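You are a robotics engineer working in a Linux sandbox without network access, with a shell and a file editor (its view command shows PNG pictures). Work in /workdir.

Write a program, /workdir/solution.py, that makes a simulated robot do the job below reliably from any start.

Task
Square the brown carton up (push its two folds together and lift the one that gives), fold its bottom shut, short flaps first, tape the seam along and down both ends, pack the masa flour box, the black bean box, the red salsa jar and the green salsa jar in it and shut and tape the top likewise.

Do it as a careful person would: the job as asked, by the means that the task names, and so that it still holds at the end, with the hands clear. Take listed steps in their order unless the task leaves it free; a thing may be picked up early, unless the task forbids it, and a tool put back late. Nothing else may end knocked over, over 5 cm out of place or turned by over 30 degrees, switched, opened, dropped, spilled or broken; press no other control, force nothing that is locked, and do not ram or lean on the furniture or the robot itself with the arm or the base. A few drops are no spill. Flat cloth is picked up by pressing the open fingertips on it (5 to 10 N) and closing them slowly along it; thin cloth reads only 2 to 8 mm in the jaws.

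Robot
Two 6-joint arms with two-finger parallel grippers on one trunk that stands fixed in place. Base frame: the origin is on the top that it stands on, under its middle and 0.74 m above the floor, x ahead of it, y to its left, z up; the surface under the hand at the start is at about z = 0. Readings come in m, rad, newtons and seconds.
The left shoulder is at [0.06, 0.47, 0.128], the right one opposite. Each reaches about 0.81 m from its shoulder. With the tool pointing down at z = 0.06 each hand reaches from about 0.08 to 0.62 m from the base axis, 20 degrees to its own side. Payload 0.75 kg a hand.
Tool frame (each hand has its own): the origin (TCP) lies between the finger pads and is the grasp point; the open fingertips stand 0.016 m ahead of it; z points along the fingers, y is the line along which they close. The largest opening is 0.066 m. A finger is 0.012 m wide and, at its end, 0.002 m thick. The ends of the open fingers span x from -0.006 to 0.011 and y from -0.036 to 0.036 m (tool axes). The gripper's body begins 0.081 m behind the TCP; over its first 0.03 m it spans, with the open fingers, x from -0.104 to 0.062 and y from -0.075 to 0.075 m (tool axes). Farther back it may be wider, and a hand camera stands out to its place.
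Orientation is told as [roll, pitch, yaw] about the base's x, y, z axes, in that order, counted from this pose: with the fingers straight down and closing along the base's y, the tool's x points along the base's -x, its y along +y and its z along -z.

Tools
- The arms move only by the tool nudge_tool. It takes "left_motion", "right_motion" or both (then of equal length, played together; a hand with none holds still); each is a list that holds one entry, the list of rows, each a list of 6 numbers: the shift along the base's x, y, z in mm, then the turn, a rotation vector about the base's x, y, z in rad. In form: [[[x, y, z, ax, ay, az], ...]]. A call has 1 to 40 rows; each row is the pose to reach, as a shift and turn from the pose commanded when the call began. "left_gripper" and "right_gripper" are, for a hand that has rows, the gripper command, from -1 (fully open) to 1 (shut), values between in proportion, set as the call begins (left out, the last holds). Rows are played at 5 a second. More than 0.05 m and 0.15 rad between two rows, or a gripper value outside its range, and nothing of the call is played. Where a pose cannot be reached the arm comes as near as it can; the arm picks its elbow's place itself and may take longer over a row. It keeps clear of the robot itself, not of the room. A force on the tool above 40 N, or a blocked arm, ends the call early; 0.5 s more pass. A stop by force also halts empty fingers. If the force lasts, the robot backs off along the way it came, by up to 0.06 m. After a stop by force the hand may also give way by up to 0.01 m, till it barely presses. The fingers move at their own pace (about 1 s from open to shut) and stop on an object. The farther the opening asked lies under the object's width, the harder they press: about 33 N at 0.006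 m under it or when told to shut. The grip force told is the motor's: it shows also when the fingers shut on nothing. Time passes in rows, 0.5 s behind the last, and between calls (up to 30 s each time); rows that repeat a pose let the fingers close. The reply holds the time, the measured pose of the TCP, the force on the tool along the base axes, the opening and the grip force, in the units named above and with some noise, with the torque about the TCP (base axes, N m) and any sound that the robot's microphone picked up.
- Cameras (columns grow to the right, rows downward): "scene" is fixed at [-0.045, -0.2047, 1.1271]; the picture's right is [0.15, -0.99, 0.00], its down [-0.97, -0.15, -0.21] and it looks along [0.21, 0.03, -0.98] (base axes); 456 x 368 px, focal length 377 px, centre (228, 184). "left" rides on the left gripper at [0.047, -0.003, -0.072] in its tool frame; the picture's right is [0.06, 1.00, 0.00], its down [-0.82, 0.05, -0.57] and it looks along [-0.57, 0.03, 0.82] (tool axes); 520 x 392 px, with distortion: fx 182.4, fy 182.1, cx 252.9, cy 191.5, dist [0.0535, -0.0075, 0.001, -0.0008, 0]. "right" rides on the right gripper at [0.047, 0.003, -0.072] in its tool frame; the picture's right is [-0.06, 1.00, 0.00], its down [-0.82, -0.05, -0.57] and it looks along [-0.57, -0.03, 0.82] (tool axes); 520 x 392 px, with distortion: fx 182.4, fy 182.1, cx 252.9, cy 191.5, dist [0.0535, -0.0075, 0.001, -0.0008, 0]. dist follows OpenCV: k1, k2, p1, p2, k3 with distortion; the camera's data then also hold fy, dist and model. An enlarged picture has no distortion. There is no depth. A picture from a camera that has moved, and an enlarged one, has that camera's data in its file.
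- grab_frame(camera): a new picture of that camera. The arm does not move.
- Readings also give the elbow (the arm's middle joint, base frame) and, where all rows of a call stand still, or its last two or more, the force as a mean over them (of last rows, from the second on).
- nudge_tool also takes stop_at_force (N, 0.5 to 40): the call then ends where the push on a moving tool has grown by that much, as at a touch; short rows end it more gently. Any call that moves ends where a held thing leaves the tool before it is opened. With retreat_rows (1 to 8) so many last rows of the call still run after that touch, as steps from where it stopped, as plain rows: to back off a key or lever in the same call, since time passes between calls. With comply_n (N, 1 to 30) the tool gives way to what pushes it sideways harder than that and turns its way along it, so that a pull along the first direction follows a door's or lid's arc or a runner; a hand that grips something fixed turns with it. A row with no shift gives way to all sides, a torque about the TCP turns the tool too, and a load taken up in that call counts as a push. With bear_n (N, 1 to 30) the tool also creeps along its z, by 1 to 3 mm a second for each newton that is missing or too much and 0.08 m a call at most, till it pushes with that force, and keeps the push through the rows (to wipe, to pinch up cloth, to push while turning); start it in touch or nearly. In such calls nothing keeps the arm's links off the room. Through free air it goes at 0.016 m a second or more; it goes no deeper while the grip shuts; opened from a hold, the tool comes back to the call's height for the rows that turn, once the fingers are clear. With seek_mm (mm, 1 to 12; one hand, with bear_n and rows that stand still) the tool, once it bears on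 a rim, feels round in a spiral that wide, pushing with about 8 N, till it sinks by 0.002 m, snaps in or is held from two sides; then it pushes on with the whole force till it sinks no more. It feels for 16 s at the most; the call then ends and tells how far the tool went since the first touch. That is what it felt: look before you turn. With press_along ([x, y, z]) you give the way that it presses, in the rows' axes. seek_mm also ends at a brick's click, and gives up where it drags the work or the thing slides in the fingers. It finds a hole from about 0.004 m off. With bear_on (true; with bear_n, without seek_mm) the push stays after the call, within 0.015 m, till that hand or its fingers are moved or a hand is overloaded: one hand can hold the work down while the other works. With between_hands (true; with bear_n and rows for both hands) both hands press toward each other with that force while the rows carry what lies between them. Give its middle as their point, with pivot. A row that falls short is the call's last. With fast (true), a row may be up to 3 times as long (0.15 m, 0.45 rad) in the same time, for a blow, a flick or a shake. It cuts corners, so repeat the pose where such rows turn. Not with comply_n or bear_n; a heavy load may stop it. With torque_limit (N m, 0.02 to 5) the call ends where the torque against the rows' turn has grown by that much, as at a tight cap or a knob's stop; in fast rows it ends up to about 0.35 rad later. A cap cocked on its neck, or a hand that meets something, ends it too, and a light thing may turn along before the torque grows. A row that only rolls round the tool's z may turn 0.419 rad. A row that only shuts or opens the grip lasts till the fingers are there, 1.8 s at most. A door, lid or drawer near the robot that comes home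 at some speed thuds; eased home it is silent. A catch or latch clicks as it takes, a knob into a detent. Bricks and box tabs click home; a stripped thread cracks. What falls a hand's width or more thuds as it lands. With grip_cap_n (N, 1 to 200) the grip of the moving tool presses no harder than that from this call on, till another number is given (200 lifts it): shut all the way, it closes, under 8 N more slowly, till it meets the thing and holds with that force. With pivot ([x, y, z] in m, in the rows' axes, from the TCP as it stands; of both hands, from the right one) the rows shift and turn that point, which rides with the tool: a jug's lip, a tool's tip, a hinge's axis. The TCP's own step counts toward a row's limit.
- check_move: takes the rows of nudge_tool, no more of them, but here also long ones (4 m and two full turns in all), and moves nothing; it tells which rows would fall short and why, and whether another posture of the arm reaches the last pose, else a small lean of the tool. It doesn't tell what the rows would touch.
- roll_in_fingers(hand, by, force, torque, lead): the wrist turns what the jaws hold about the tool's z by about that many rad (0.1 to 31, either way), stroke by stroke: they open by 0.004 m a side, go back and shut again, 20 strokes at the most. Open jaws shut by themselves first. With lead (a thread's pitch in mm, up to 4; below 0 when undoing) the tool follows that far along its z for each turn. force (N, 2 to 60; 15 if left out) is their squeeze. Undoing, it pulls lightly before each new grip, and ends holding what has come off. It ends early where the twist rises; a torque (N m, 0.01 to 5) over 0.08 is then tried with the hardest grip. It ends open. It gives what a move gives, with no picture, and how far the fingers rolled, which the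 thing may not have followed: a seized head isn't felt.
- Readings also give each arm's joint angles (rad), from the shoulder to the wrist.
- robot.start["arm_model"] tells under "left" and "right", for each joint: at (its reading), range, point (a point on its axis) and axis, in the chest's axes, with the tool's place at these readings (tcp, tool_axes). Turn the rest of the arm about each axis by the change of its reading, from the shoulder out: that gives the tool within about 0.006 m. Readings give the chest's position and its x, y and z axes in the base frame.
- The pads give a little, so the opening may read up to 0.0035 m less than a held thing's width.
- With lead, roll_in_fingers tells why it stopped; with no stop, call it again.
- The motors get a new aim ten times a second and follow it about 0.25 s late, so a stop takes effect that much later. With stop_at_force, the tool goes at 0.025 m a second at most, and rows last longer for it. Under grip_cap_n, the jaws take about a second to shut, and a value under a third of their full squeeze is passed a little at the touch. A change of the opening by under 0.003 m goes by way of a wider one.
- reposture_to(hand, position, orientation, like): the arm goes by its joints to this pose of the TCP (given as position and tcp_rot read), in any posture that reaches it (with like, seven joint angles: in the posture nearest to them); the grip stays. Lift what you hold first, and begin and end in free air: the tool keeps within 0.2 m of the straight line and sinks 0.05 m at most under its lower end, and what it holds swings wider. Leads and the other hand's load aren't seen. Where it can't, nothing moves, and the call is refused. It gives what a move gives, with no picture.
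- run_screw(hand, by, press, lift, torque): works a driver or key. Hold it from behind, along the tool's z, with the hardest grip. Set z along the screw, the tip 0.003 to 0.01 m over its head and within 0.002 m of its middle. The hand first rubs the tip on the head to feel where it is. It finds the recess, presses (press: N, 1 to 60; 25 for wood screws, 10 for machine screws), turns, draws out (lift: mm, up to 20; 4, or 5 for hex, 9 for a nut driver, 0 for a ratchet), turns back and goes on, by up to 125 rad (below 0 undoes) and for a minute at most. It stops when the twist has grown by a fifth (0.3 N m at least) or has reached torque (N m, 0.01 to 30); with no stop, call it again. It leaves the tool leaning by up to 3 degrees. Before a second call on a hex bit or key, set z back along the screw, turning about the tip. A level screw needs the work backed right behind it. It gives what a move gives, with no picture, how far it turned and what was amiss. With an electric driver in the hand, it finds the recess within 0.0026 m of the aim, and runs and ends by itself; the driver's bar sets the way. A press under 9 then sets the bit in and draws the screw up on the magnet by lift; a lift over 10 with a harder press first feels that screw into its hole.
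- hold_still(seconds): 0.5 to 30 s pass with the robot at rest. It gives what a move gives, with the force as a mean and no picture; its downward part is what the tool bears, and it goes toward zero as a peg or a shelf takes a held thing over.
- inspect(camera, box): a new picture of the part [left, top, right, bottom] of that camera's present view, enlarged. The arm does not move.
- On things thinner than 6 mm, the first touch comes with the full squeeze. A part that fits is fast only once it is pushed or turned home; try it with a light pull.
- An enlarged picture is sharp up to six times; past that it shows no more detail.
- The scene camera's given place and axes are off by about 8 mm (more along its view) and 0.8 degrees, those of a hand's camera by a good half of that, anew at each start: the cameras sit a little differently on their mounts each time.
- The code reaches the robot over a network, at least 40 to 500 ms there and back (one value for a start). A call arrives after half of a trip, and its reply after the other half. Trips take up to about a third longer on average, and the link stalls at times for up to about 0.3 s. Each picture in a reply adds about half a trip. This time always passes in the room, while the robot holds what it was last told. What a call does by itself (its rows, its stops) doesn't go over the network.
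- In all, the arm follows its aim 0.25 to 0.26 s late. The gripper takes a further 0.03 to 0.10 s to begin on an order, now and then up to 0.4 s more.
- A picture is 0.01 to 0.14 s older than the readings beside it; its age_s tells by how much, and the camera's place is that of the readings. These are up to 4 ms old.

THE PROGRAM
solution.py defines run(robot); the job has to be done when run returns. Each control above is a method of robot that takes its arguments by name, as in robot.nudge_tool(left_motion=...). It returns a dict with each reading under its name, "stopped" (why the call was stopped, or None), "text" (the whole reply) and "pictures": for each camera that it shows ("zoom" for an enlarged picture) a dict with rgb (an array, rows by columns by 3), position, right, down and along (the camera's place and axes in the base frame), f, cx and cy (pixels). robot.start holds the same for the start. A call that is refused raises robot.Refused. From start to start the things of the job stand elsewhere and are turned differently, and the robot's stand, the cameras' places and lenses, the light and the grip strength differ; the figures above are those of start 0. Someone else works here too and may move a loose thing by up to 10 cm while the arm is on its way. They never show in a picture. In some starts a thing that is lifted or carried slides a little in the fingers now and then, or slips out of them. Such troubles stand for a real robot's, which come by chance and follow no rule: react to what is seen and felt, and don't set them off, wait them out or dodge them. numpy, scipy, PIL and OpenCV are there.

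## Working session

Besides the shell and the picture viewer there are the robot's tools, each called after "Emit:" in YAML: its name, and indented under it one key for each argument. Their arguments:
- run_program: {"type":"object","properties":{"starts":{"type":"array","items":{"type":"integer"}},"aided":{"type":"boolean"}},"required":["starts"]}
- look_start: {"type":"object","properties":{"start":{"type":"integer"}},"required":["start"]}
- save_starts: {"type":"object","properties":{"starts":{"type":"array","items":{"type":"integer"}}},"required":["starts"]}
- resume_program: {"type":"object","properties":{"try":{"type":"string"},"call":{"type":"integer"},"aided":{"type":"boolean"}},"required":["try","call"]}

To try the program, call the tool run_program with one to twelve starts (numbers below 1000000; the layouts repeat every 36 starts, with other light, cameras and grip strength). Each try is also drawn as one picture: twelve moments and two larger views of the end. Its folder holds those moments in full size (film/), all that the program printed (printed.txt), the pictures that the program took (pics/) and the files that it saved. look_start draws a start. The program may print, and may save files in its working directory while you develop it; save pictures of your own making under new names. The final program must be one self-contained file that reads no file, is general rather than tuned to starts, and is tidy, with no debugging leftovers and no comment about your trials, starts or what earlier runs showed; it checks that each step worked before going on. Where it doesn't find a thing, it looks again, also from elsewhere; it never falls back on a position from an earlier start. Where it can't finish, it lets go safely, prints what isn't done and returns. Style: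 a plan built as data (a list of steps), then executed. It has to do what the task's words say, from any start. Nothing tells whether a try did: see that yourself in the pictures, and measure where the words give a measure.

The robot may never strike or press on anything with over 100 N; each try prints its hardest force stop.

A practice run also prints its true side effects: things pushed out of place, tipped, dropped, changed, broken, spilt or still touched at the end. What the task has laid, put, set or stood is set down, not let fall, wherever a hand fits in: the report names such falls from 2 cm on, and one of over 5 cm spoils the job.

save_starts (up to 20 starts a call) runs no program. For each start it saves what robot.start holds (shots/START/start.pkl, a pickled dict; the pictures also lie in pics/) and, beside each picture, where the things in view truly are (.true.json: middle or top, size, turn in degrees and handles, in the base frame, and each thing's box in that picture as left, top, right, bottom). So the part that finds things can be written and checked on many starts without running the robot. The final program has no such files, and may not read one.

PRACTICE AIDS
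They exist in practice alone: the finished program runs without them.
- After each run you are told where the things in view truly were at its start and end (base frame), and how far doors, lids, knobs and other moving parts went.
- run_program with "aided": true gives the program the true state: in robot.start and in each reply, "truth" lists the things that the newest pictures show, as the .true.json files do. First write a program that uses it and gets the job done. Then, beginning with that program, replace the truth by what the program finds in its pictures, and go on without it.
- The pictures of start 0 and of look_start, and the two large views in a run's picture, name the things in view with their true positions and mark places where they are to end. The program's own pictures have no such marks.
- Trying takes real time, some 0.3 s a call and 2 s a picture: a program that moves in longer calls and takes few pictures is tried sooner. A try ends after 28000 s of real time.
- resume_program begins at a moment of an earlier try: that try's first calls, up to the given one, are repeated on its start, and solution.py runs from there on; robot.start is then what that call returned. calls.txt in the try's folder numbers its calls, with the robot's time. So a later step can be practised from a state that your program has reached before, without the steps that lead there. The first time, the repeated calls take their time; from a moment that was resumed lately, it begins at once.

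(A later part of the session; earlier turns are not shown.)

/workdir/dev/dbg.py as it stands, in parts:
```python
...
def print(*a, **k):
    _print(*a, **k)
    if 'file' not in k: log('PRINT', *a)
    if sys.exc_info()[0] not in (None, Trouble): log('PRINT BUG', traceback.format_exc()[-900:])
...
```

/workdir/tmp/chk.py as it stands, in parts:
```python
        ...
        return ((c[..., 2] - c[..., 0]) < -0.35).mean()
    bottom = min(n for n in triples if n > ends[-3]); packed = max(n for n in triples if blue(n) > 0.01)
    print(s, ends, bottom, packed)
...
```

Emit:
run_program:
  starts: [4003,5006,6018,7028,8014,9010,10027,20034,30013,40005,50008]

```text
start 4003: the program ran to its end; ended at 1372 s after 773 calls; force stops 0; side effects: none; picture: runs/102_start4003/film.png
truly, at the start (base frame, m): masa flour box middle [0.375, -0.082, 0.038], turned -3.0 degrees; brown carton inside top [0.052, -0.245, 0.079], turned -90.0 degrees; black bean box middle [0.379, -0.235, 0.033], turned 15.0 degrees; red salsa jar middle [0.129, -0.061, 0.036], turned 149.0 degrees; green salsa jar middle [0.202, 0.059, 0.036], turned 43.0 degrees; red tape gun middle [0.315, -0.443, 0.029], turned -86.0 degrees; brown carton back top flap middle [0.186, -0.395, 0.011], turned to 0.0 degrees (shut 90.0, open 0.0); carton leaflet middle [0.531, -0.3, 0.133], turned -90.0 degrees; brown carton back wall middle [0.097, -0.395, 0.011], turned to 178.0 degrees (shut 90.0, open 0.0); brown carton front top flap middle [0.186, -0.245, 0.002], turned to 0.0 degrees (shut 90.0, open 0.0); brown carton left top flap middle [0.182, -0.215, 0.008], turned to 0.0 degrees (shut 90.0, open 0.0)
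truly, at the end (base frame, m): brown carton middle [0.2, 0.082, 0.052], turned 21.0 degrees; red tape gun middle [0.314, -0.451, 0.029], turned -85.0 degrees; brown carton front top flap middle [0.214, 0.046, 0.103], turned to 90.1 degrees (shut 90.0, open 0.0); brown carton right top flap middle [0.294, 0.035, 0.099], turned to 90.0 degrees (shut 90.0, open 0.0); carton leaflet middle [0.531, -0.3, 0.133], turned -90.0 degrees; brown carton back top flap middle [0.245, -0.024, 0.103], turned to 90.3 degrees (shut 90.0, open 0.0); brown carton back wall middle [0.259, -0.06, 0.052], turned to 91.5 degrees (shut 90.0, open 0.0); brown carton left top flap middle [0.165, -0.013, 0.099], turned to 90.0 degrees (shut 90.0, open 0.0); brown carton left wall middle [0.13, -0.028, 0.052], turned to 88.5 degrees (shut 90.0, open 0.0)
truly, parts that move: brown carton back top flap turns from 90 (shut) to 0 (open) degrees: 0 at the start, -82.3 to 90.3 on the way, 90.3 at the end; brown carton back wall turns from 90 (shut) to 0 (open) degrees: 178 at the start, 45 to 178 on the way, 91.5 at the end; brown carton front top flap turns from 90 (shut) to 0 (open) degrees: 0 at the start, -83.1 to 90.8 on the way, 90.1 at the end; brown carton left top flap turns from 90 (shut) to 0 (open) degrees: 0 at the start, -39.2 to 104.3 on the way, 90 at the end; brown carton back bottom flap turns from 90 (shut) to 0 (open) degrees: 0 at the start, -0.5 to 90.5 on the way, 90 at the end; brown carton left wall turns from 90 (shut) to 0 (open) degrees: 2 at the start, 2 to 135 on the way, 88.5 at the end; brown carton front bottom flap turns from 90 (shut) to 0 (open) degrees: 0 at the start, -0.5 to 90.3 on the way, 90 at the end; brown carton left bottom flap turns from 90 (shut) to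 0 (open) degrees: 0 at the start, 0 to 105.7 on the way, 89.7 at the end
Could not put the tape gun back: the tape gun does not lie in its place.
The carton is packed and taped.

start 5006: the program ran to its end; ended at 1317 s after 723 calls; force stops 0; side effects: none; picture: runs/102_start5006/film.png
truly, at the start (base frame, m): masa flour box middle [0.356, -0.048, 0.038], turned 67.0 degrees; brown carton inside top [0.052, -0.245, 0.079], turned -90.0 degrees; black bean box middle [0.381, -0.15, 0.033], turned -171.0 degrees; red salsa jar middle [0.148, 0.049, 0.036], turned -126.0 degrees; green salsa jar middle [0.227, -0.07, 0.036], turned -19.0 degrees; red tape gun middle [0.315, -0.443, 0.029], turned -86.0 degrees; brown carton back top flap middle [0.186, -0.395, 0.011], turned to 0.0 degrees (shut 90.0, open 0.0); carton leaflet middle [0.531, -0.3, 0.133], turned -90.0 degrees; brown carton back wall middle [0.097, -0.395, 0.011], turned to 178.0 degrees (shut 90.0, open 0.0); brown carton front top flap middle [0.186, -0.245, 0.002], turned to 0.0 degrees (shut 90.0, open 0.0); brown carton left top flap middle [0.182, -0.215, 0.008], turned to 0.0 degrees (shut 90.0, open 0.0)
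truly, at the end (base frame, m): brown carton middle [0.201, 0.083, 0.052], turned 21.0 degrees; red tape gun middle [0.316, -0.446, 0.029], turned -85.0 degrees; brown carton front top flap middle [0.215, 0.048, 0.103], turned to 90.1 degrees (shut 90.0, open 0.0); carton leaflet middle [0.531, -0.3, 0.133], turned -90.0 degrees; brown carton back top flap middle [0.247, -0.023, 0.103], turned to 90.3 degrees (shut 90.0, open 0.0); brown carton left top flap middle [0.167, -0.011, 0.099], turned to 90.0 degrees (shut 90.0, open 0.0); brown carton back wall middle [0.261, -0.058, 0.052], turned to 92.1 degrees (shut 90.0, open 0.0); brown carton left wall middle [0.131, -0.025, 0.052], turned to 87.9 degrees (shut 90.0, open 0.0)
truly, parts that move: brown carton back top flap turns from 90 (shut) to 0 (open) degrees: 0 at the start, -80.3 to 90.3 on the way, 90.3 at the end; brown carton back wall turns from 90 (shut) to 0 (open) degrees: 178 at the start, 45 to 178 on the way, 92.1 at the end; brown carton front top flap turns from 90 (shut) to 0 (open) degrees: 0 at the start, -84.3 to 90.7 on the way, 90.1 at the end; brown carton left top flap turns from 90 (shut) to 0 (open) degrees: 0 at the start, -40.2 to 104.3 on the way, 90 at the end; brown carton back bottom flap turns from 90 (shut) to 0 (open) degrees: 0 at the start, -0.3 to 90.4 on the way, 90 at the end; brown carton left wall turns from 90 (shut) to 0 (open) degrees: 2 at the start, 2 to 135 on the way, 87.9 at the end; brown carton front bottom flap turns from 90 (shut) to 0 (open) degrees: 0 at the start, -0.3 to 90.3 on the way, 90 at the end; brown carton left bottom flap turns from 90 (shut) to 0 (open) degrees: 0 at the start, 0 to 105.5 on the way, 89.7 at the end
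The carton is packed and taped.

start 6018: the program ran to its end; ended at 1392 s after 753 calls; force stops 0; side effects: none; picture: runs/102_start6018/film.png
truly, at the start (base frame, m): masa flour box middle [0.25, -0.184, 0.038], turned -104.0 degrees; brown carton inside top [0.002, -0.263, 0.079], turned -95.0 degrees; black bean box middle [0.305, -0.28, 0.033], turned -4.0 degrees; red salsa jar middle [0.148, 0.073, 0.036], turned 179.0 degrees; green salsa jar middle [0.015, -0.109, 0.036], turned -179.0 degrees; carton leaflet middle [0.479, -0.291, 0.133], turned -89.0 degrees; red tape gun middle [0.278, -0.497, 0.029], turned -81.0 degrees; brown carton back top flap middle [0.121, -0.425, 0.011], turned to 0.0 degrees (shut 90.0, open 0.0); brown carton front top flap middle [0.135, -0.275, 0.002], turned to 0.0 degrees (shut 90.0, open 0.0); brown carton left top flap middle [0.134, -0.245, 0.008], turned to 0.0 degrees (shut 90.0, open 0.0); brown carton back wall middle [0.033, -0.417, 0.011], turned to 178.0 degrees (shut 90.0, open 0.0); brown carton left wall middle [0.049, -0.237, 0.008], turned to 2.0 degrees (shut 90.0, open 0.0); brown carton back bottom flap middle [-0.056, -0.409, 0.011], turned to 0.0 degrees (shut 90.0, open 0.0); brown carton front bottom flap middle [-0.042, -0.259, 0.002], turned to 0.0 degrees (shut 90.0, open 0.0); brown carton left bottom flap middle [-0.035, -0.23, 0.008], turned to 0.0 degrees (shut 90.0, open 0.0)
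truly, at the end (base frame, m): brown carton middle [0.191, 0.092, 0.052], turned 23.0 degrees; red tape gun middle [0.275, -0.503, 0.029], turned -81.0 degrees; carton leaflet middle [0.479, -0.291, 0.133], turned -89.0 degrees; brown carton front top flap middle [0.206, 0.057, 0.103], turned to 90.1 degrees (shut 90.0, open 0.0); brown carton back top flap middle [0.238, -0.013, 0.103], turned to 90.3 degrees (shut 90.0, open 0.0); brown carton left top flap middle [0.159, -0.005, 0.099], turned to 90.0 degrees (shut 90.0, open 0.0); brown carton back wall middle [0.253, -0.049, 0.052], turned to 90.6 degrees (shut 90.0, open 0.0); brown carton left wall middle [0.124, -0.02, 0.052], turned to 89.4 degrees (shut 90.0, open 0.0)
truly, parts that move: brown carton back top flap turns from 90 (shut) to 0 (open) degrees: 0 at the start, -79.7 to 90.3 on the way, 90.3 at the end; brown carton front top flap turns from 90 (shut) to 0 (open) degrees: 0 at the start, -81.7 to 90.8 on the way, 90.1 at the end; brown carton left top flap turns from 90 (shut) to 0 (open) degrees: 0 at the start, -41.4 to 104.3 on the way, 90 at the end; brown carton back wall turns from 90 (shut) to 0 (open) degrees: 178 at the start, 45 to 178 on the way, 90.6 at the end; brown carton left wall turns from 90 (shut) to 0 (open) degrees: 2 at the start, 2 to 135 on the way, 89.4 at the end; brown carton back bottom flap turns from 90 (shut) to 0 (open) degrees: 0 at the start, 0 to 90.5 on the way, 90 at the end; brown carton front bottom flap turns from 90 (shut) to 0 (open) degrees: 0 at the start, 0 to 90.3 on the way, 90 at the end; brown carton left bottom flap turns from 90 (shut) to 0 (open) degrees: 0 at the start, 0 to 105.4 on the way, 89.7 at the end
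The carton is packed and taped.

start 7028: the program ran to its end; ended at 1245 s after 701 calls; force stops 0; side effects: none; picture: runs/102_start7028/film.png
truly, at the start (base frame, m): masa flour box middle [0.27, -0.059, 0.038], turned 112.0 degrees; brown carton inside top [0.06, -0.249, 0.079], turned -81.0 degrees; black bean box middle [0.366, -0.194, 0.033], turned -143.0 degrees; red salsa jar middle [0.309, 0.135, 0.036], turned -109.0 degrees; green salsa jar middle [0.165, -0.07, 0.036], turned 145.0 degrees; red tape gun middle [0.341, -0.451, 0.029], turned -85.0 degrees; brown carton back top flap middle [0.215, -0.376, 0.011], turned to 0.0 degrees (shut 90.0, open 0.0); brown carton back wall middle [0.127, -0.39, 0.011], turned to 178.0 degrees (shut 90.0, open 0.0); brown carton front top flap middle [0.192, -0.228, 0.002], turned to 0.0 degrees (shut 90.0, open 0.0); brown carton left top flap middle [0.183, -0.199, 0.008], turned to 0.0 degrees (shut 90.0, open 0.0); carton leaflet middle [0.572, -0.201, 0.133], turned -85.0 degrees; brown carton left wall middle [0.099, -0.212, 0.008], turned to 2.0 degrees (shut 90.0, open 0.0); brown carton back bottom flap middle [0.039, -0.404, 0.011], turned to 0.0 degrees (shut 90.0, open 0.0); brown carton front bottom flap middle [0.016, -0.256, 0.002], turned to 0.0 degrees (shut 90.0, open 0.0); brown carton left bottom flap middle [0.015, -0.225, 0.008], turned to 0.0 degrees (shut 90.0, open 0.0)
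truly, at the end (base frame, m): red tape gun middle [0.342, -0.452, 0.029], turned -85.0 degrees; brown carton front top flap middle [0.217, 0.05, 0.103], turned to 90.1 degrees (shut 90.0, open 0.0); brown carton left top flap middle [0.168, -0.009, 0.099], turned to 90.0 degrees (shut 90.0, open 0.0); brown carton back top flap middle [0.247, -0.021, 0.103], turned to 90.3 degrees (shut 90.0, open 0.0); brown carton back wall middle [0.261, -0.057, 0.052], turned to 91.4 degrees (shut 90.0, open 0.0); carton leaflet middle [0.572, -0.201, 0.133], turned -85.0 degrees; brown carton left wall middle [0.132, -0.023, 0.052], turned to 88.6 degrees (shut 90.0, open 0.0)
truly, parts that move: brown carton back top flap turns from 90 (shut) to 0 (open) degrees: 0 at the start, -82.9 to 90.3 on the way, 90.3 at the end; brown carton back wall turns from 90 (shut) to 0 (open) degrees: 178 at the start, 45 to 178 on the way, 91.4 at the end; brown carton front top flap turns from 90 (shut) to 0 (open) degrees: 0 at the start, -82.7 to 90.9 on the way, 90.1 at the end; brown carton left top flap turns from 90 (shut) to 0 (open) degrees: 0 at the start, -41.7 to 103 on the way, 90 at the end; brown carton left wall turns from 90 (shut) to 0 (open) degrees: 2 at the start, 2 to 135 on the way, 88.6 at the end; brown carton back bottom flap turns from 90 (shut) to 0 (open) degrees: 0 at the start, -0.1 to 90.8 on the way, 90 at the end; brown carton front bottom flap turns from 90 (shut) to 0 (open) degrees: 0 at the start, -0.1 to 90.3 on the way, 90 at the end; brown carton left bottom flap turns from 90 (shut) to 0 (open) degrees: 0 at the start, 0 to 105.7 on the way, 89.7 at the end
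The carton is packed and taped.

start 8014: the program ran to its end; ended at 1455 s after 711 calls; force stops 0; side effects: none; picture: runs/102_start8014/film.png
truly, at the start (base frame, m): masa flour box middle [0.369, -0.108, 0.038], turned -172.0 degrees; brown carton inside top [0.022, -0.277, 0.079], turned -87.0 degrees; black bean box middle [0.208, -0.079, 0.033], turned -17.0 degrees; red salsa jar middle [0.115, -0.117, 0.036], turned -110.0 degrees; green salsa jar middle [0.171, 0.049, 0.036], turned 4.0 degrees; red tape gun middle [0.345, -0.457, 0.029], turned -87.0 degrees; brown carton back top flap middle [0.163, -0.42, 0.011], turned to 0.0 degrees (shut 90.0, open 0.0); carton leaflet middle [0.554, -0.277, 0.133], turned -95.0 degrees; brown carton front top flap middle [0.156, -0.27, 0.002], turned to 0.0 degrees (shut 90.0, open 0.0); brown carton left top flap middle [0.15, -0.24, 0.008], turned to 0.0 degrees (shut 90.0, open 0.0); brown carton back wall middle [0.074, -0.424, 0.011], turned to 178.0 degrees (shut 90.0, open 0.0); brown carton left wall middle [0.066, -0.244, 0.008], turned to 2.0 degrees (shut 90.0, open 0.0); brown carton back bottom flap middle [-0.015, -0.428, 0.011], turned to 0.0 degrees (shut 90.0, open 0.0); brown carton left bottom flap middle [-0.019, -0.248, 0.008], turned to 0.0 degrees (shut 90.0, open 0.0); brown carton front bottom flap middle [-0.022, -0.279, 0.002], turned to 0.0 degrees (shut 90.0, open 0.0)
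truly, at the end (base frame, m): brown carton middle [0.199, 0.084, 0.052], turned 22.0 degrees; red tape gun middle [0.344, -0.463, 0.029], turned -86.0 degrees; brown carton front top flap middle [0.213, 0.048, 0.103], turned to 90.1 degrees (shut 90.0, open 0.0); brown carton right top flap middle [0.291, 0.038, 0.099], turned to 90.0 degrees (shut 90.0, open 0.0); carton leaflet middle [0.554, -0.277, 0.133], turned -95.0 degrees; brown carton back top flap middle [0.242, -0.023, 0.103], turned to 90.3 degrees (shut 90.0, open 0.0); brown carton left top flap middle [0.164, -0.013, 0.099], turned to 90.0 degrees (shut 90.0, open 0.0); brown carton back wall middle [0.257, -0.058, 0.052], turned to 90.3 degrees (shut 90.0, open 0.0); brown carton left wall middle [0.129, -0.027, 0.052], turned to 89.7 degrees (shut 90.0, open 0.0)
truly, parts that move: brown carton back top flap turns from 90 (shut) to 0 (open) degrees: 0 at the start, -80.5 to 90.3 on the way, 90.3 at the end; brown carton front top flap turns from 90 (shut) to 0 (open) degrees: 0 at the start, -81.9 to 90.9 on the way, 90.1 at the end; brown carton left top flap turns from 90 (shut) to 0 (open) degrees: 0 at the start, -39.2 to 104.3 on the way, 90 at the end; brown carton back wall turns from 90 (shut) to 0 (open) degrees: 178 at the start, 45 to 178 on the way, 90.3 at the end; brown carton left wall turns from 90 (shut) to 0 (open) degrees: 2 at the start, 2 to 135 on the way, 89.7 at the end; brown carton back bottom flap turns from 90 (shut) to 0 (open) degrees: 0 at the start, -0.9 to 91.1 on the way, 90 at the end; brown carton left bottom flap turns from 90 (shut) to 0 (open) degrees: 0 at the start, 0 to 101.7 on the way, 89.7 at the end; brown carton front bottom flap turns from 90 (shut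) to 0 (open) degrees: 0 at the start, -2.5 to 90.3 on the way, 90 at the end
The carton is packed and taped.

start 9010: the program ran to its end; ended at 1682 s after 748 calls; force stops 0; side effects: none; picture: runs/102_start9010/film.png
truly, at the start (base frame, m): masa flour box middle [0.359, -0.151, 0.038], turned 12.0 degrees; brown carton inside top [0.011, -0.241, 0.079], turned -64.0 degrees; black bean box middle [0.305, -0.299, 0.033], turned 138.0 degrees; red salsa jar middle [0.23, -0.07, 0.036], turned -21.0 degrees; green salsa jar middle [0.317, 0.051, 0.036], turned -78.0 degrees; carton leaflet middle [0.56, -0.367, 0.133], turned -92.0 degrees; red tape gun middle [0.325, -0.51, 0.029], turned -91.0 degrees; brown carton back top flap middle [0.197, -0.317, 0.011], turned to 0.0 degrees (shut 90.0, open 0.0); brown carton back wall middle [0.117, -0.356, 0.011], turned to 178.0 degrees (shut 90.0, open 0.0)
truly, at the end (base frame, m): red tape gun middle [0.328, -0.515, 0.029], turned -90.0 degrees; brown carton front top flap middle [0.215, 0.05, 0.103], turned to 90.0 degrees (shut 90.0, open 0.0); carton leaflet middle [0.56, -0.367, 0.133], turned -92.0 degrees; brown carton back top flap middle [0.244, -0.022, 0.103], turned to 90.3 degrees (shut 90.0, open 0.0); brown carton left top flap middle [0.165, -0.011, 0.099], turned to 90.0 degrees (shut 90.0, open 0.0); brown carton back wall middle [0.258, -0.057, 0.052], turned to 90.3 degrees (shut 90.0, open 0.0); brown carton left wall middle [0.13, -0.025, 0.052], turned to 89.7 degrees (shut 90.0, open 0.0)
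truly, parts that move: brown carton back top flap turns from 90 (shut) to 0 (open) degrees: 0 at the start, -77.9 to 90.3 on the way, 90.3 at the end; brown carton back wall turns from 90 (shut) to 0 (open) degrees: 178 at the start, 45 to 178 on the way, 90.3 at the end; brown carton back bottom flap turns from 90 (shut) to 0 (open) degrees: 0 at the start, 0 to 90.9 on the way, 90 at the end; brown carton front top flap turns from 90 (shut) to 0 (open) degrees: 0 at the start, -82.5 to 90.5 on the way, 90 at the end; brown carton left top flap turns from 90 (shut) to 0 (open) degrees: 0 at the start, -39.8 to 104.3 on the way, 90 at the end; brown carton left wall turns from 90 (shut) to 0 (open) degrees: 2 at the start, 2 to 135 on the way, 89.7 at the end; brown carton front bottom flap turns from 90 (shut) to 0 (open) degrees: 0 at the start, 0 to 90.3 on the way, 90 at the end; brown carton left bottom flap turns from 90 (shut) to 0 (open) degrees: 0 at the start, 0 to 105.3 on the way, 89.7 at the end
The carton is packed and taped.

start 10027: the program ran to its end; ended at 1283 s after 711 calls; force stops 0; side effects: none; picture: runs/102_start10027/film.png
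truly, at the start (base frame, m): masa flour box middle [0.123, -0.01, 0.038], turned -62.0 degrees; brown carton inside top [0.029, -0.277, 0.079], turned -72.0 degrees; black bean box middle [0.352, -0.213, 0.033], turned -20.0 degrees; red salsa jar middle [0.275, 0.121, 0.036], turned -164.0 degrees; green salsa jar middle [0.319, -0.1, 0.036], turned 82.0 degrees; red tape gun middle [0.315, -0.443, 0.029], turned -86.0 degrees; brown carton back top flap middle [0.203, -0.377, 0.011], turned to 0.0 degrees (shut 90.0, open 0.0); brown carton back wall middle [0.118, -0.405, 0.011], turned to 178.0 degrees (shut 90.0, open 0.0); carton leaflet middle [0.567, -0.227, 0.133], turned -77.0 degrees; brown carton back bottom flap middle [0.034, -0.433, 0.011], turned to 0.0 degrees (shut 90.0, open 0.0); brown carton front top flap middle [0.155, -0.235, 0.002], turned to 0.0 degrees (shut 90.0, open 0.0); brown carton left top flap middle [0.142, -0.207, 0.008], turned to 0.0 degrees (shut 90.0, open 0.0)
truly, at the end (base frame, m): brown carton middle [0.203, 0.086, 0.052], turned 22.0 degrees; red tape gun middle [0.312, -0.447, 0.029], turned -85.0 degrees; brown carton front top flap middle [0.218, 0.051, 0.103], turned to 90.1 degrees (shut 90.0, open 0.0); brown carton back top flap middle [0.25, -0.019, 0.103], turned to 90.3 degrees (shut 90.0, open 0.0); brown carton left top flap middle [0.17, -0.009, 0.099], turned to 90.0 degrees (shut 90.0, open 0.0); brown carton back wall middle [0.265, -0.055, 0.052], turned to 91.6 degrees (shut 90.0, open 0.0); carton leaflet middle [0.567, -0.227, 0.133], turned -77.0 degrees; brown carton left wall middle [0.135, -0.024, 0.052], turned to 88.4 degrees (shut 90.0, open 0.0)
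truly, parts that move: brown carton back top flap turns from 90 (shut) to 0 (open) degrees: 0 at the start, -81.9 to 90.3 on the way, 90.3 at the end; brown carton back wall turns from 90 (shut) to 0 (open) degrees: 178 at the start, 45 to 178 on the way, 91.6 at the end; brown carton back bottom flap turns from 90 (shut) to 0 (open) degrees: 0 at the start, -0.2 to 90.6 on the way, 90 at the end; brown carton front top flap turns from 90 (shut) to 0 (open) degrees: 0 at the start, -82.9 to 90.9 on the way, 90.1 at the end; brown carton left top flap turns from 90 (shut) to 0 (open) degrees: 0 at the start, -40.1 to 104.2 on the way, 90 at the end; brown carton left wall turns from 90 (shut) to 0 (open) degrees: 2 at the start, 2 to 135 on the way, 88.4 at the end; brown carton front bottom flap turns from 90 (shut) to 0 (open) degrees: 0 at the start, -0.2 to 90.3 on the way, 90 at the end; brown carton left bottom flap turns from 90 (shut) to 0 (open) degrees: 0 at the start, 0 to 103.6 on the way, 89.7 at the end
The carton is packed and taped.

start 20034: the program ran to its end; ended at 1361 s after 749 calls; force stops 0; side effects: none; picture: runs/102_start20034/film.png
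truly, at the start (base frame, m): masa flour box middle [0.229, 0.12, 0.038], turned 58.0 degrees; brown carton inside top [0.052, -0.245, 0.079], turned -90.0 degrees; black bean box middle [0.379, -0.1, 0.033], turned -162.0 degrees; red salsa jar middle [0.335, 0.088, 0.036], turned -138.0 degrees; green salsa jar middle [0.111, -0.037, 0.036], turned 158.0 degrees; red tape gun middle [0.315, -0.443, 0.029], turned -86.0 degrees; brown carton back top flap middle [0.186, -0.395, 0.011], turned to 0.0 degrees (shut 90.0, open 0.0); carton leaflet middle [0.531, -0.3, 0.133], turned -90.0 degrees; brown carton back wall middle [0.097, -0.395, 0.011], turned to 178.0 degrees (shut 90.0, open 0.0); brown carton front top flap middle [0.186, -0.245, 0.002], turned to 0.0 degrees (shut 90.0, open 0.0); brown carton left top flap middle [0.182, -0.215, 0.008], turned to 0.0 degrees (shut 90.0, open 0.0); brown carton left wall middle [0.097, -0.215, 0.008], turned to 2.0 degrees (shut 90.0, open 0.0); brown carton back bottom flap middle [0.008, -0.395, 0.011], turned to 0.0 degrees (shut 90.0, open 0.0)
truly, at the end (base frame, m): red tape gun middle [0.316, -0.444, 0.029], turned -85.0 degrees; brown carton front top flap middle [0.221, 0.055, 0.103], turned to 90.1 degrees (shut 90.0, open 0.0); carton leaflet middle [0.531, -0.3, 0.133], turned -90.0 degrees; brown carton back top flap middle [0.249, -0.017, 0.103], turned to 90.3 degrees (shut 90.0, open 0.0); brown carton left top flap middle [0.171, -0.005, 0.099], turned to 90.0 degrees (shut 90.0, open 0.0); brown carton back wall middle [0.263, -0.053, 0.052], turned to 90.4 degrees (shut 90.0, open 0.0); brown carton left wall middle [0.135, -0.019, 0.052], turned to 89.6 degrees (shut 90.0, open 0.0)
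truly, parts that move: brown carton back top flap turns from 90 (shut) to 0 (open) degrees: 0 at the start, -81.5 to 90.3 on the way, 90.3 at the end; brown carton back wall turns from 90 (shut) to 0 (open) degrees: 178 at the start, 45 to 178 on the way, 90.4 at the end; brown carton front top flap turns from 90 (shut) to 0 (open) degrees: 0 at the start, -83.3 to 90.8 on the way, 90.1 at the end; brown carton left top flap turns from 90 (shut) to 0 (open) degrees: 0 at the start, -36.4 to 104.2 on the way, 90 at the end; brown carton left wall turns from 90 (shut) to 0 (open) degrees: 2 at the start, 2 to 135 on the way, 89.6 at the end; brown carton back bottom flap turns from 90 (shut) to 0 (open) degrees: 0 at the start, -0.5 to 90.8 on the way, 90 at the end; brown carton front bottom flap turns from 90 (shut) to 0 (open) degrees: 0 at the start, -0.5 to 90.3 on the way, 90 at the end; brown carton left bottom flap turns from 90 (shut) to 0 (open) degrees: 0 at the start, 0 to 103.8 on the way, 89.7 at the end
Could not shut the top: a move ended early (out of reach).
The carton is packed and taped.

start 30013: the program ran to its end; ended at 1660 s after 752 calls; force stops 0; side effects: none; picture: runs/102_start30013/film.png
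truly, at the start (base frame, m): masa flour box middle [0.353, -0.346, 0.038], turned 1.0 degrees; brown carton inside top [0.011, -0.241, 0.079], turned -73.0 degrees; black bean box middle [0.293, -0.18, 0.033], turned -59.0 degrees; red salsa jar middle [0.325, -0.045, 0.036], turned 135.0 degrees; green salsa jar middle [0.104, -0.021, 0.036], turned -21.0 degrees; brown carton back top flap middle [0.181, -0.347, 0.011], turned to 0.0 degrees (shut 90.0, open 0.0); carton leaflet middle [0.552, -0.309, 0.133], turned -97.0 degrees; brown carton front top flap middle [0.139, -0.203, 0.002], turned to 0.0 degrees (shut 90.0, open 0.0); brown carton back wall middle [0.096, -0.372, 0.011], turned to 178.0 degrees (shut 90.0, open 0.0); brown carton left top flap middle [0.126, -0.175, 0.008], turned to 0.0 degrees (shut 90.0, open 0.0); red tape gun middle [0.324, -0.543, 0.029], turned -89.0 degrees; brown carton left wall middle [0.045, -0.2, 0.008], turned to 2.0 degrees (shut 90.0, open 0.0); brown carton back bottom flap middle [0.011, -0.397, 0.011], turned to 0.0 degrees (shut 90.0, open 0.0)
truly, at the end (base frame, m): red tape gun middle [0.324, -0.552, 0.029], turned -90.0 degrees; brown carton front top flap middle [0.22, 0.051, 0.103], turned to 90.1 degrees (shut 90.0, open 0.0); carton leaflet middle [0.552, -0.309, 0.133], turned -97.0 degrees; brown carton back top flap middle [0.249, -0.021, 0.103], turned to 90.3 degrees (shut 90.0, open 0.0); brown carton left top flap middle [0.171, -0.011, 0.099], turned to 90.0 degrees (shut 90.0, open 0.0); brown carton back wall middle [0.264, -0.056, 0.052], turned to 90.2 degrees (shut 90.0, open 0.0); brown carton left wall middle [0.136, -0.025, 0.052], turned to 89.8 degrees (shut 90.0, open 0.0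)
truly, parts that move: brown carton back top flap turns from 90 (shut) to 0 (open) degrees: 0 at the start, -81.7 to 90.3 on the way, 90.3 at the end; brown carton front top flap turns from 90 (shut) to 0 (open) degrees: 0 at the start, -83.4 to 90.9 on the way, 90.1 at the end; brown carton back wall turns from 90 (shut) to 0 (open) degrees: 178 at the start, 45 to 178 on the way, 90.2 at the end; brown carton left top flap turns from 90 (shut) to 0 (open) degrees: 0 at the start, -39.9 to 104.3 on the way, 90 at the end; brown carton left wall turns from 90 (shut) to 0 (open) degrees: 2 at the start, 2 to 135 on the way, 89.8 at the end; brown carton back bottom flap turns from 90 (shut) to 0 (open) degrees: 0 at the start, -0.6 to 90.9 on the way, 90 at the end; brown carton front bottom flap turns from 90 (shut) to 0 (open) degrees: 0 at the start, -0.6 to 90.3 on the way, 90 at the end; brown carton left bottom flap turns from 90 (shut) to 0 (open) degrees: 0 at the start, 0 to 102.8 on the way, 89.7 at the end
The carton is packed and taped.

start 40005: the program ran to its end; ended at 1477 s after 744 calls; force stops 0; side effects: none; picture: runs/102_start40005/film.png
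truly, at the start (base frame, m): masa flour box middle [0.312, -0.094, 0.038], turned 106.0 degrees; brown carton inside top [0.042, -0.279, 0.079], turned -105.0 degrees; black bean box middle [0.226, -0.063, 0.033], turned 106.0 degrees; red salsa jar middle [0.272, 0.205, 0.036], turned -78.0 degrees; green salsa jar middle [0.127, 0.03, 0.036], turned -82.0 degrees; red tape gun middle [0.293, -0.318, 0.029], turned -87.0 degrees; carton leaflet middle [0.525, -0.193, 0.133], turned -99.0 degrees; brown carton back top flap middle [0.132, -0.458, 0.011], turned to 0.0 degrees (shut 90.0, open 0.0); brown carton front top flap middle [0.171, -0.313, 0.002], turned to 0.0 degrees (shut 90.0, open 0.0); brown carton left top flap middle [0.175, -0.283, 0.008], turned to 0.0 degrees (shut 90.0, open 0.0); brown carton back wall middle [0.047, -0.435, 0.011], turned to 178.0 degrees (shut 90.0, open 0.0); brown carton left wall middle [0.092, -0.261, 0.008], turned to 2.0 degrees (shut 90.0, open 0.0)
truly, at the end (base frame, m): brown carton middle [0.206, 0.085, 0.052], turned 21.0 degrees; red salsa jar middle [0.289, -0.009, 0.043], turned 92.0 degrees; red tape gun middle [0.296, -0.321, 0.029], turned -87.0 degrees; brown carton front top flap middle [0.22, 0.049, 0.103], turned to 90.1 degrees (shut 90.0, open 0.0); brown carton right top flap middle [0.3, 0.037, 0.099], turned to 90.0 degrees (shut 90.0, open 0.0); brown carton left top flap middle [0.171, -0.01, 0.099], turned to 90.0 degrees (shut 90.0, open 0.0); brown carton back top flap middle [0.251, -0.021, 0.103], turned to 90.3 degrees (shut 90.0, open 0.0); carton leaflet middle [0.525, -0.193, 0.133], turned -99.0 degrees; brown carton back wall middle [0.264, -0.057, 0.052], turned to 91.7 degrees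 (shut 90.0, open 0.0); brown carton left wall middle [0.135, -0.024, 0.052], turned to 88.3 degrees (shut 90.0, open 0.0)
truly, parts that move: brown carton back top flap turns from 90 (shut) to 0 (open) degrees: 0 at the start, -80.1 to 90.3 on the way, 90.3 at the end; brown carton front top flap turns from 90 (shut) to 0 (open) degrees: 0 at the start, -82.3 to 90.8 on the way, 90.1 at the end; brown carton left top flap turns from 90 (shut) to 0 (open) degrees: 0 at the start, -40.2 to 104.3 on the way, 90 at the end; brown carton back wall turns from 90 (shut) to 0 (open) degrees: 178 at the start, 45 to 178 on the way, 91.7 at the end; brown carton left wall turns from 90 (shut) to 0 (open) degrees: 2 at the start, 2 to 135 on the way, 88.3 at the end; brown carton back bottom flap turns from 90 (shut) to 0 (open) degrees: 0 at the start, -0.4 to 90.6 on the way, 90 at the end; brown carton front bottom flap turns from 90 (shut) to 0 (open) degrees: 0 at the start, -0.3 to 90.3 on the way, 90 at the end; brown carton left bottom flap turns from 90 (shut) to 0 (open) degrees: 0 at the start, 0 to 104.7 on the way, 89.7 at the end
Could not put the tape gun back: a move ended early (stopped in row 3 (right hand): the held thing left the tool; the commanded pose is now the measured one).
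Could not put the tape gun back: a move ended early (stopped in row 3 (right hand): the held thing left the tool; the commanded pose is now the measured one).
The carton is packed and taped.

start 50008: the program ran to its end; ended at 1400 s after 748 calls; force stops 0; side effects: none; picture: runs/102_start50008/film.png
truly, at the start (base frame, m): masa flour box middle [0.286, -0.074, 0.038], turned 124.0 degrees; brown carton inside top [0.052, -0.245, 0.079], turned -90.0 degrees; black bean box middle [0.337, -0.205, 0.033], turned -3.0 degrees; red salsa jar middle [0.184, 0.087, 0.036], turned 50.0 degrees; green salsa jar middle [0.148, -0.031, 0.036], turned -75.0 degrees; red tape gun middle [0.315, -0.443, 0.029], turned -86.0 degrees; brown carton back top flap middle [0.186, -0.395, 0.011], turned to 0.0 degrees (shut 90.0, open 0.0); brown carton front top flap middle [0.186, -0.245, 0.002], turned to 0.0 degrees (shut 90.0, open 0.0); brown carton back wall middle [0.097, -0.395, 0.011], turned to 178.0 degrees (shut 90.0, open 0.0); brown carton left top flap middle [0.182, -0.215, 0.008], turned to 0.0 degrees (shut 90.0, open 0.0); carton leaflet middle [0.531, -0.3, 0.133], turned -90.0 degrees; brown carton left wall middle [0.097, -0.215, 0.008], turned to 2.0 degrees (shut 90.0, open 0.0); brown carton back bottom flap middle [0.008, -0.395, 0.011], turned to 0.0 degrees (shut 90.0, open 0.0); brown carton front bottom flap middle [0.008, -0.245, 0.002], turned to 0.0 degrees (shut 90.0, open 0.0); brown carton left bottom flap middle [0.012, -0.215, 0.008], turned to 0.0 degrees (shut 90.0, open 0.0)
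truly, at the end (base frame, m): brown carton middle [0.214, 0.083, 0.052], turned 21.0 degrees; red tape gun middle [0.314, -0.449, 0.029], turned -85.0 degrees; brown carton front top flap middle [0.227, 0.048, 0.103], turned to 90.1 degrees (shut 90.0, open 0.0); brown carton right top flap middle [0.307, 0.036, 0.099], turned to 90.0 degrees (shut 90.0, open 0.0); carton leaflet middle [0.531, -0.3, 0.133], turned -90.0 degrees; brown carton back top flap middle [0.258, -0.023, 0.103], turned to 90.3 degrees (shut 90.0, open 0.0); brown carton left top flap middle [0.178, -0.012, 0.099], turned to 90.0 degrees (shut 90.0, open 0.0); brown carton back wall middle [0.272, -0.059, 0.052], turned to 91.3 degrees (shut 90.0, open 0.0); brown carton left wall middle [0.143, -0.026, 0.052], turned to 88.7 degrees (shut 90.0, open 0.0)
truly, parts that move: brown carton back top flap turns from 90 (shut) to 0 (open) degrees: 0 at the start, -80.7 to 90.3 on the way, 90.3 at the end; brown carton front top flap turns from 90 (shut) to 0 (open) degrees: 0 at the start, -85.2 to 90.7 on the way, 90.1 at the end; brown carton back wall turns from 90 (shut) to 0 (open) degrees: 178 at the start, 45 to 178 on the way, 91.3 at the end; brown carton left top flap turns from 90 (shut) to 0 (open) degrees: 0 at the start, -34.5 to 104.2 on the way, 90 at the end; brown carton left wall turns from 90 (shut) to 0 (open) degrees: 2 at the start, 2 to 135 on the way, 88.7 at the end; brown carton back bottom flap turns from 90 (shut) to 0 (open) degrees: 0 at the start, -0.5 to 90.7 on the way, 90 at the end; brown carton front bottom flap turns from 90 (shut) to 0 (open) degrees: 0 at the start, -0.5 to 90.3 on the way, 90 at the end; brown carton left bottom flap turns from 90 (shut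) to 0 (open) degrees: 0 at the start, 0 to 103 on the way, 89.7 at the end
Could not pack the masa flour box: a move ended early (stopped in row 2 (left hand): the held thing left the tool; the commanded pose is now the measured one).
The carton is packed and taped.
```

```bash
cd /workdir; cmp solution.py runs/102_start50008/solution.py && echo same
sed -i 's/packed = max(n for n in triples if blue(n) > 0.01)/packed = max((n for n in triples if n > bottom), key=lambda n: blue(n))/' tmp/chk.py
timeout 60 python3 tmp/chk.py 102 4003,5006,6018,7028,8014,9010,10027,20034,30013,40005,50008,50008 tmp/m.png
```

```text
same
4003 [409, 501, 740, 823] 512 646
5006 [366, 449, 694, 773] 460 581
6018 [235, 383, 475, 724, 803] 487 617
7028 [366, 377, 447, 667, 748] 459 574
8014 [372, 383, 454, 681, 763] 466 586
9010 [392, 475, 722, 802] 486 615
10027 [360, 444, 676, 759] 456 585
20034 [372, 455, 720, 800] 466 609
30013 [413, 497, 724, 804] 508 629
40005 [359, 441, 698, 776] 474 607
50008 [364, 446, 718, 799] 457 608
50008 [364, 446, 718, 799] 457 608
```

View /workdir/tmp/m.png

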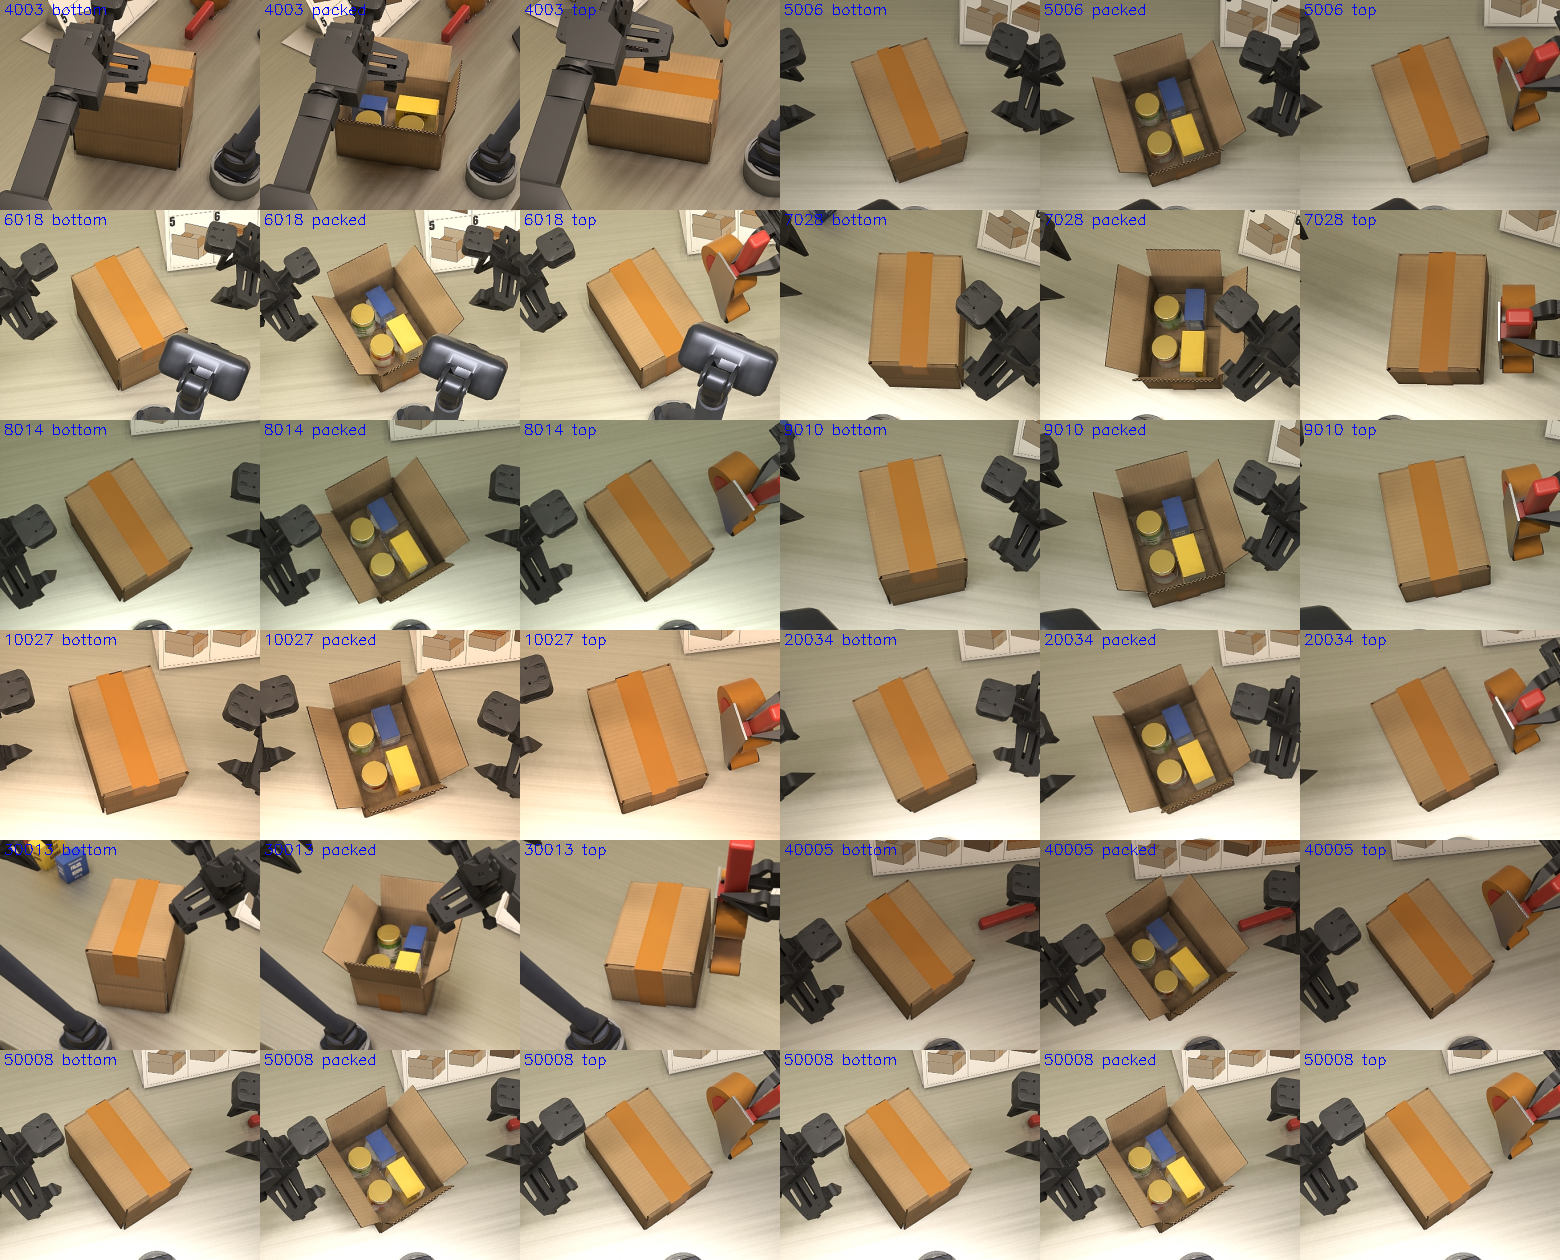

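View /workdir/runs/102_start40005/film.png

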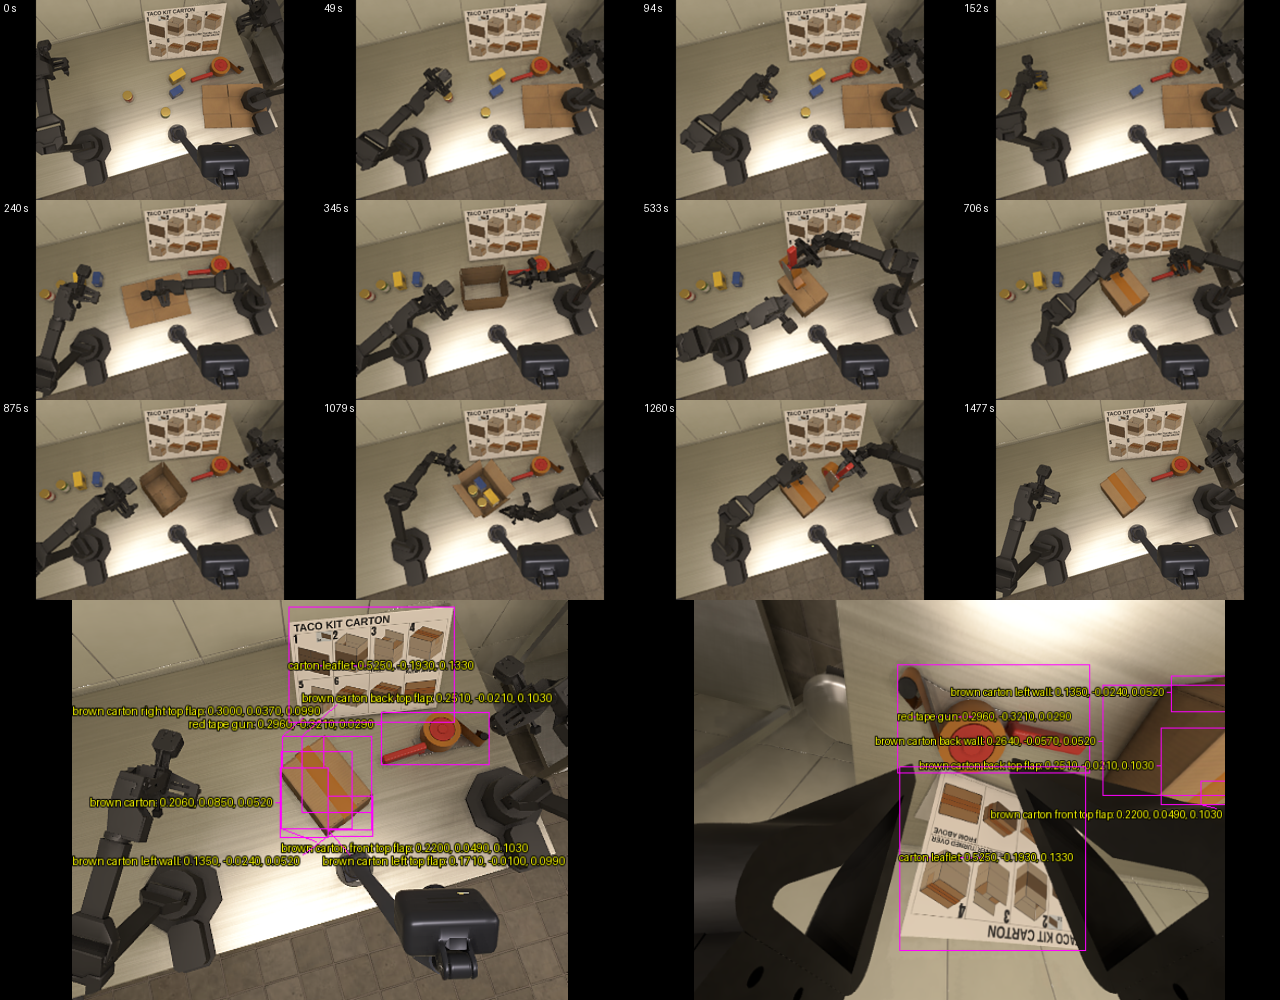

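```bash
cd /workdir && cmp solution.py tmp/solution_101.py && echo same_as_tested; python3 -c "import ast;ast.parse(open('/workdir/solution.py').read());print('parses')"; wc -l solution.py; grep -nE "\bopen\(|np\.load|imread|pickle|\[.truth.\]" solution.py | head
```

```text
same_as_tested
parses
2096 solution.py
```

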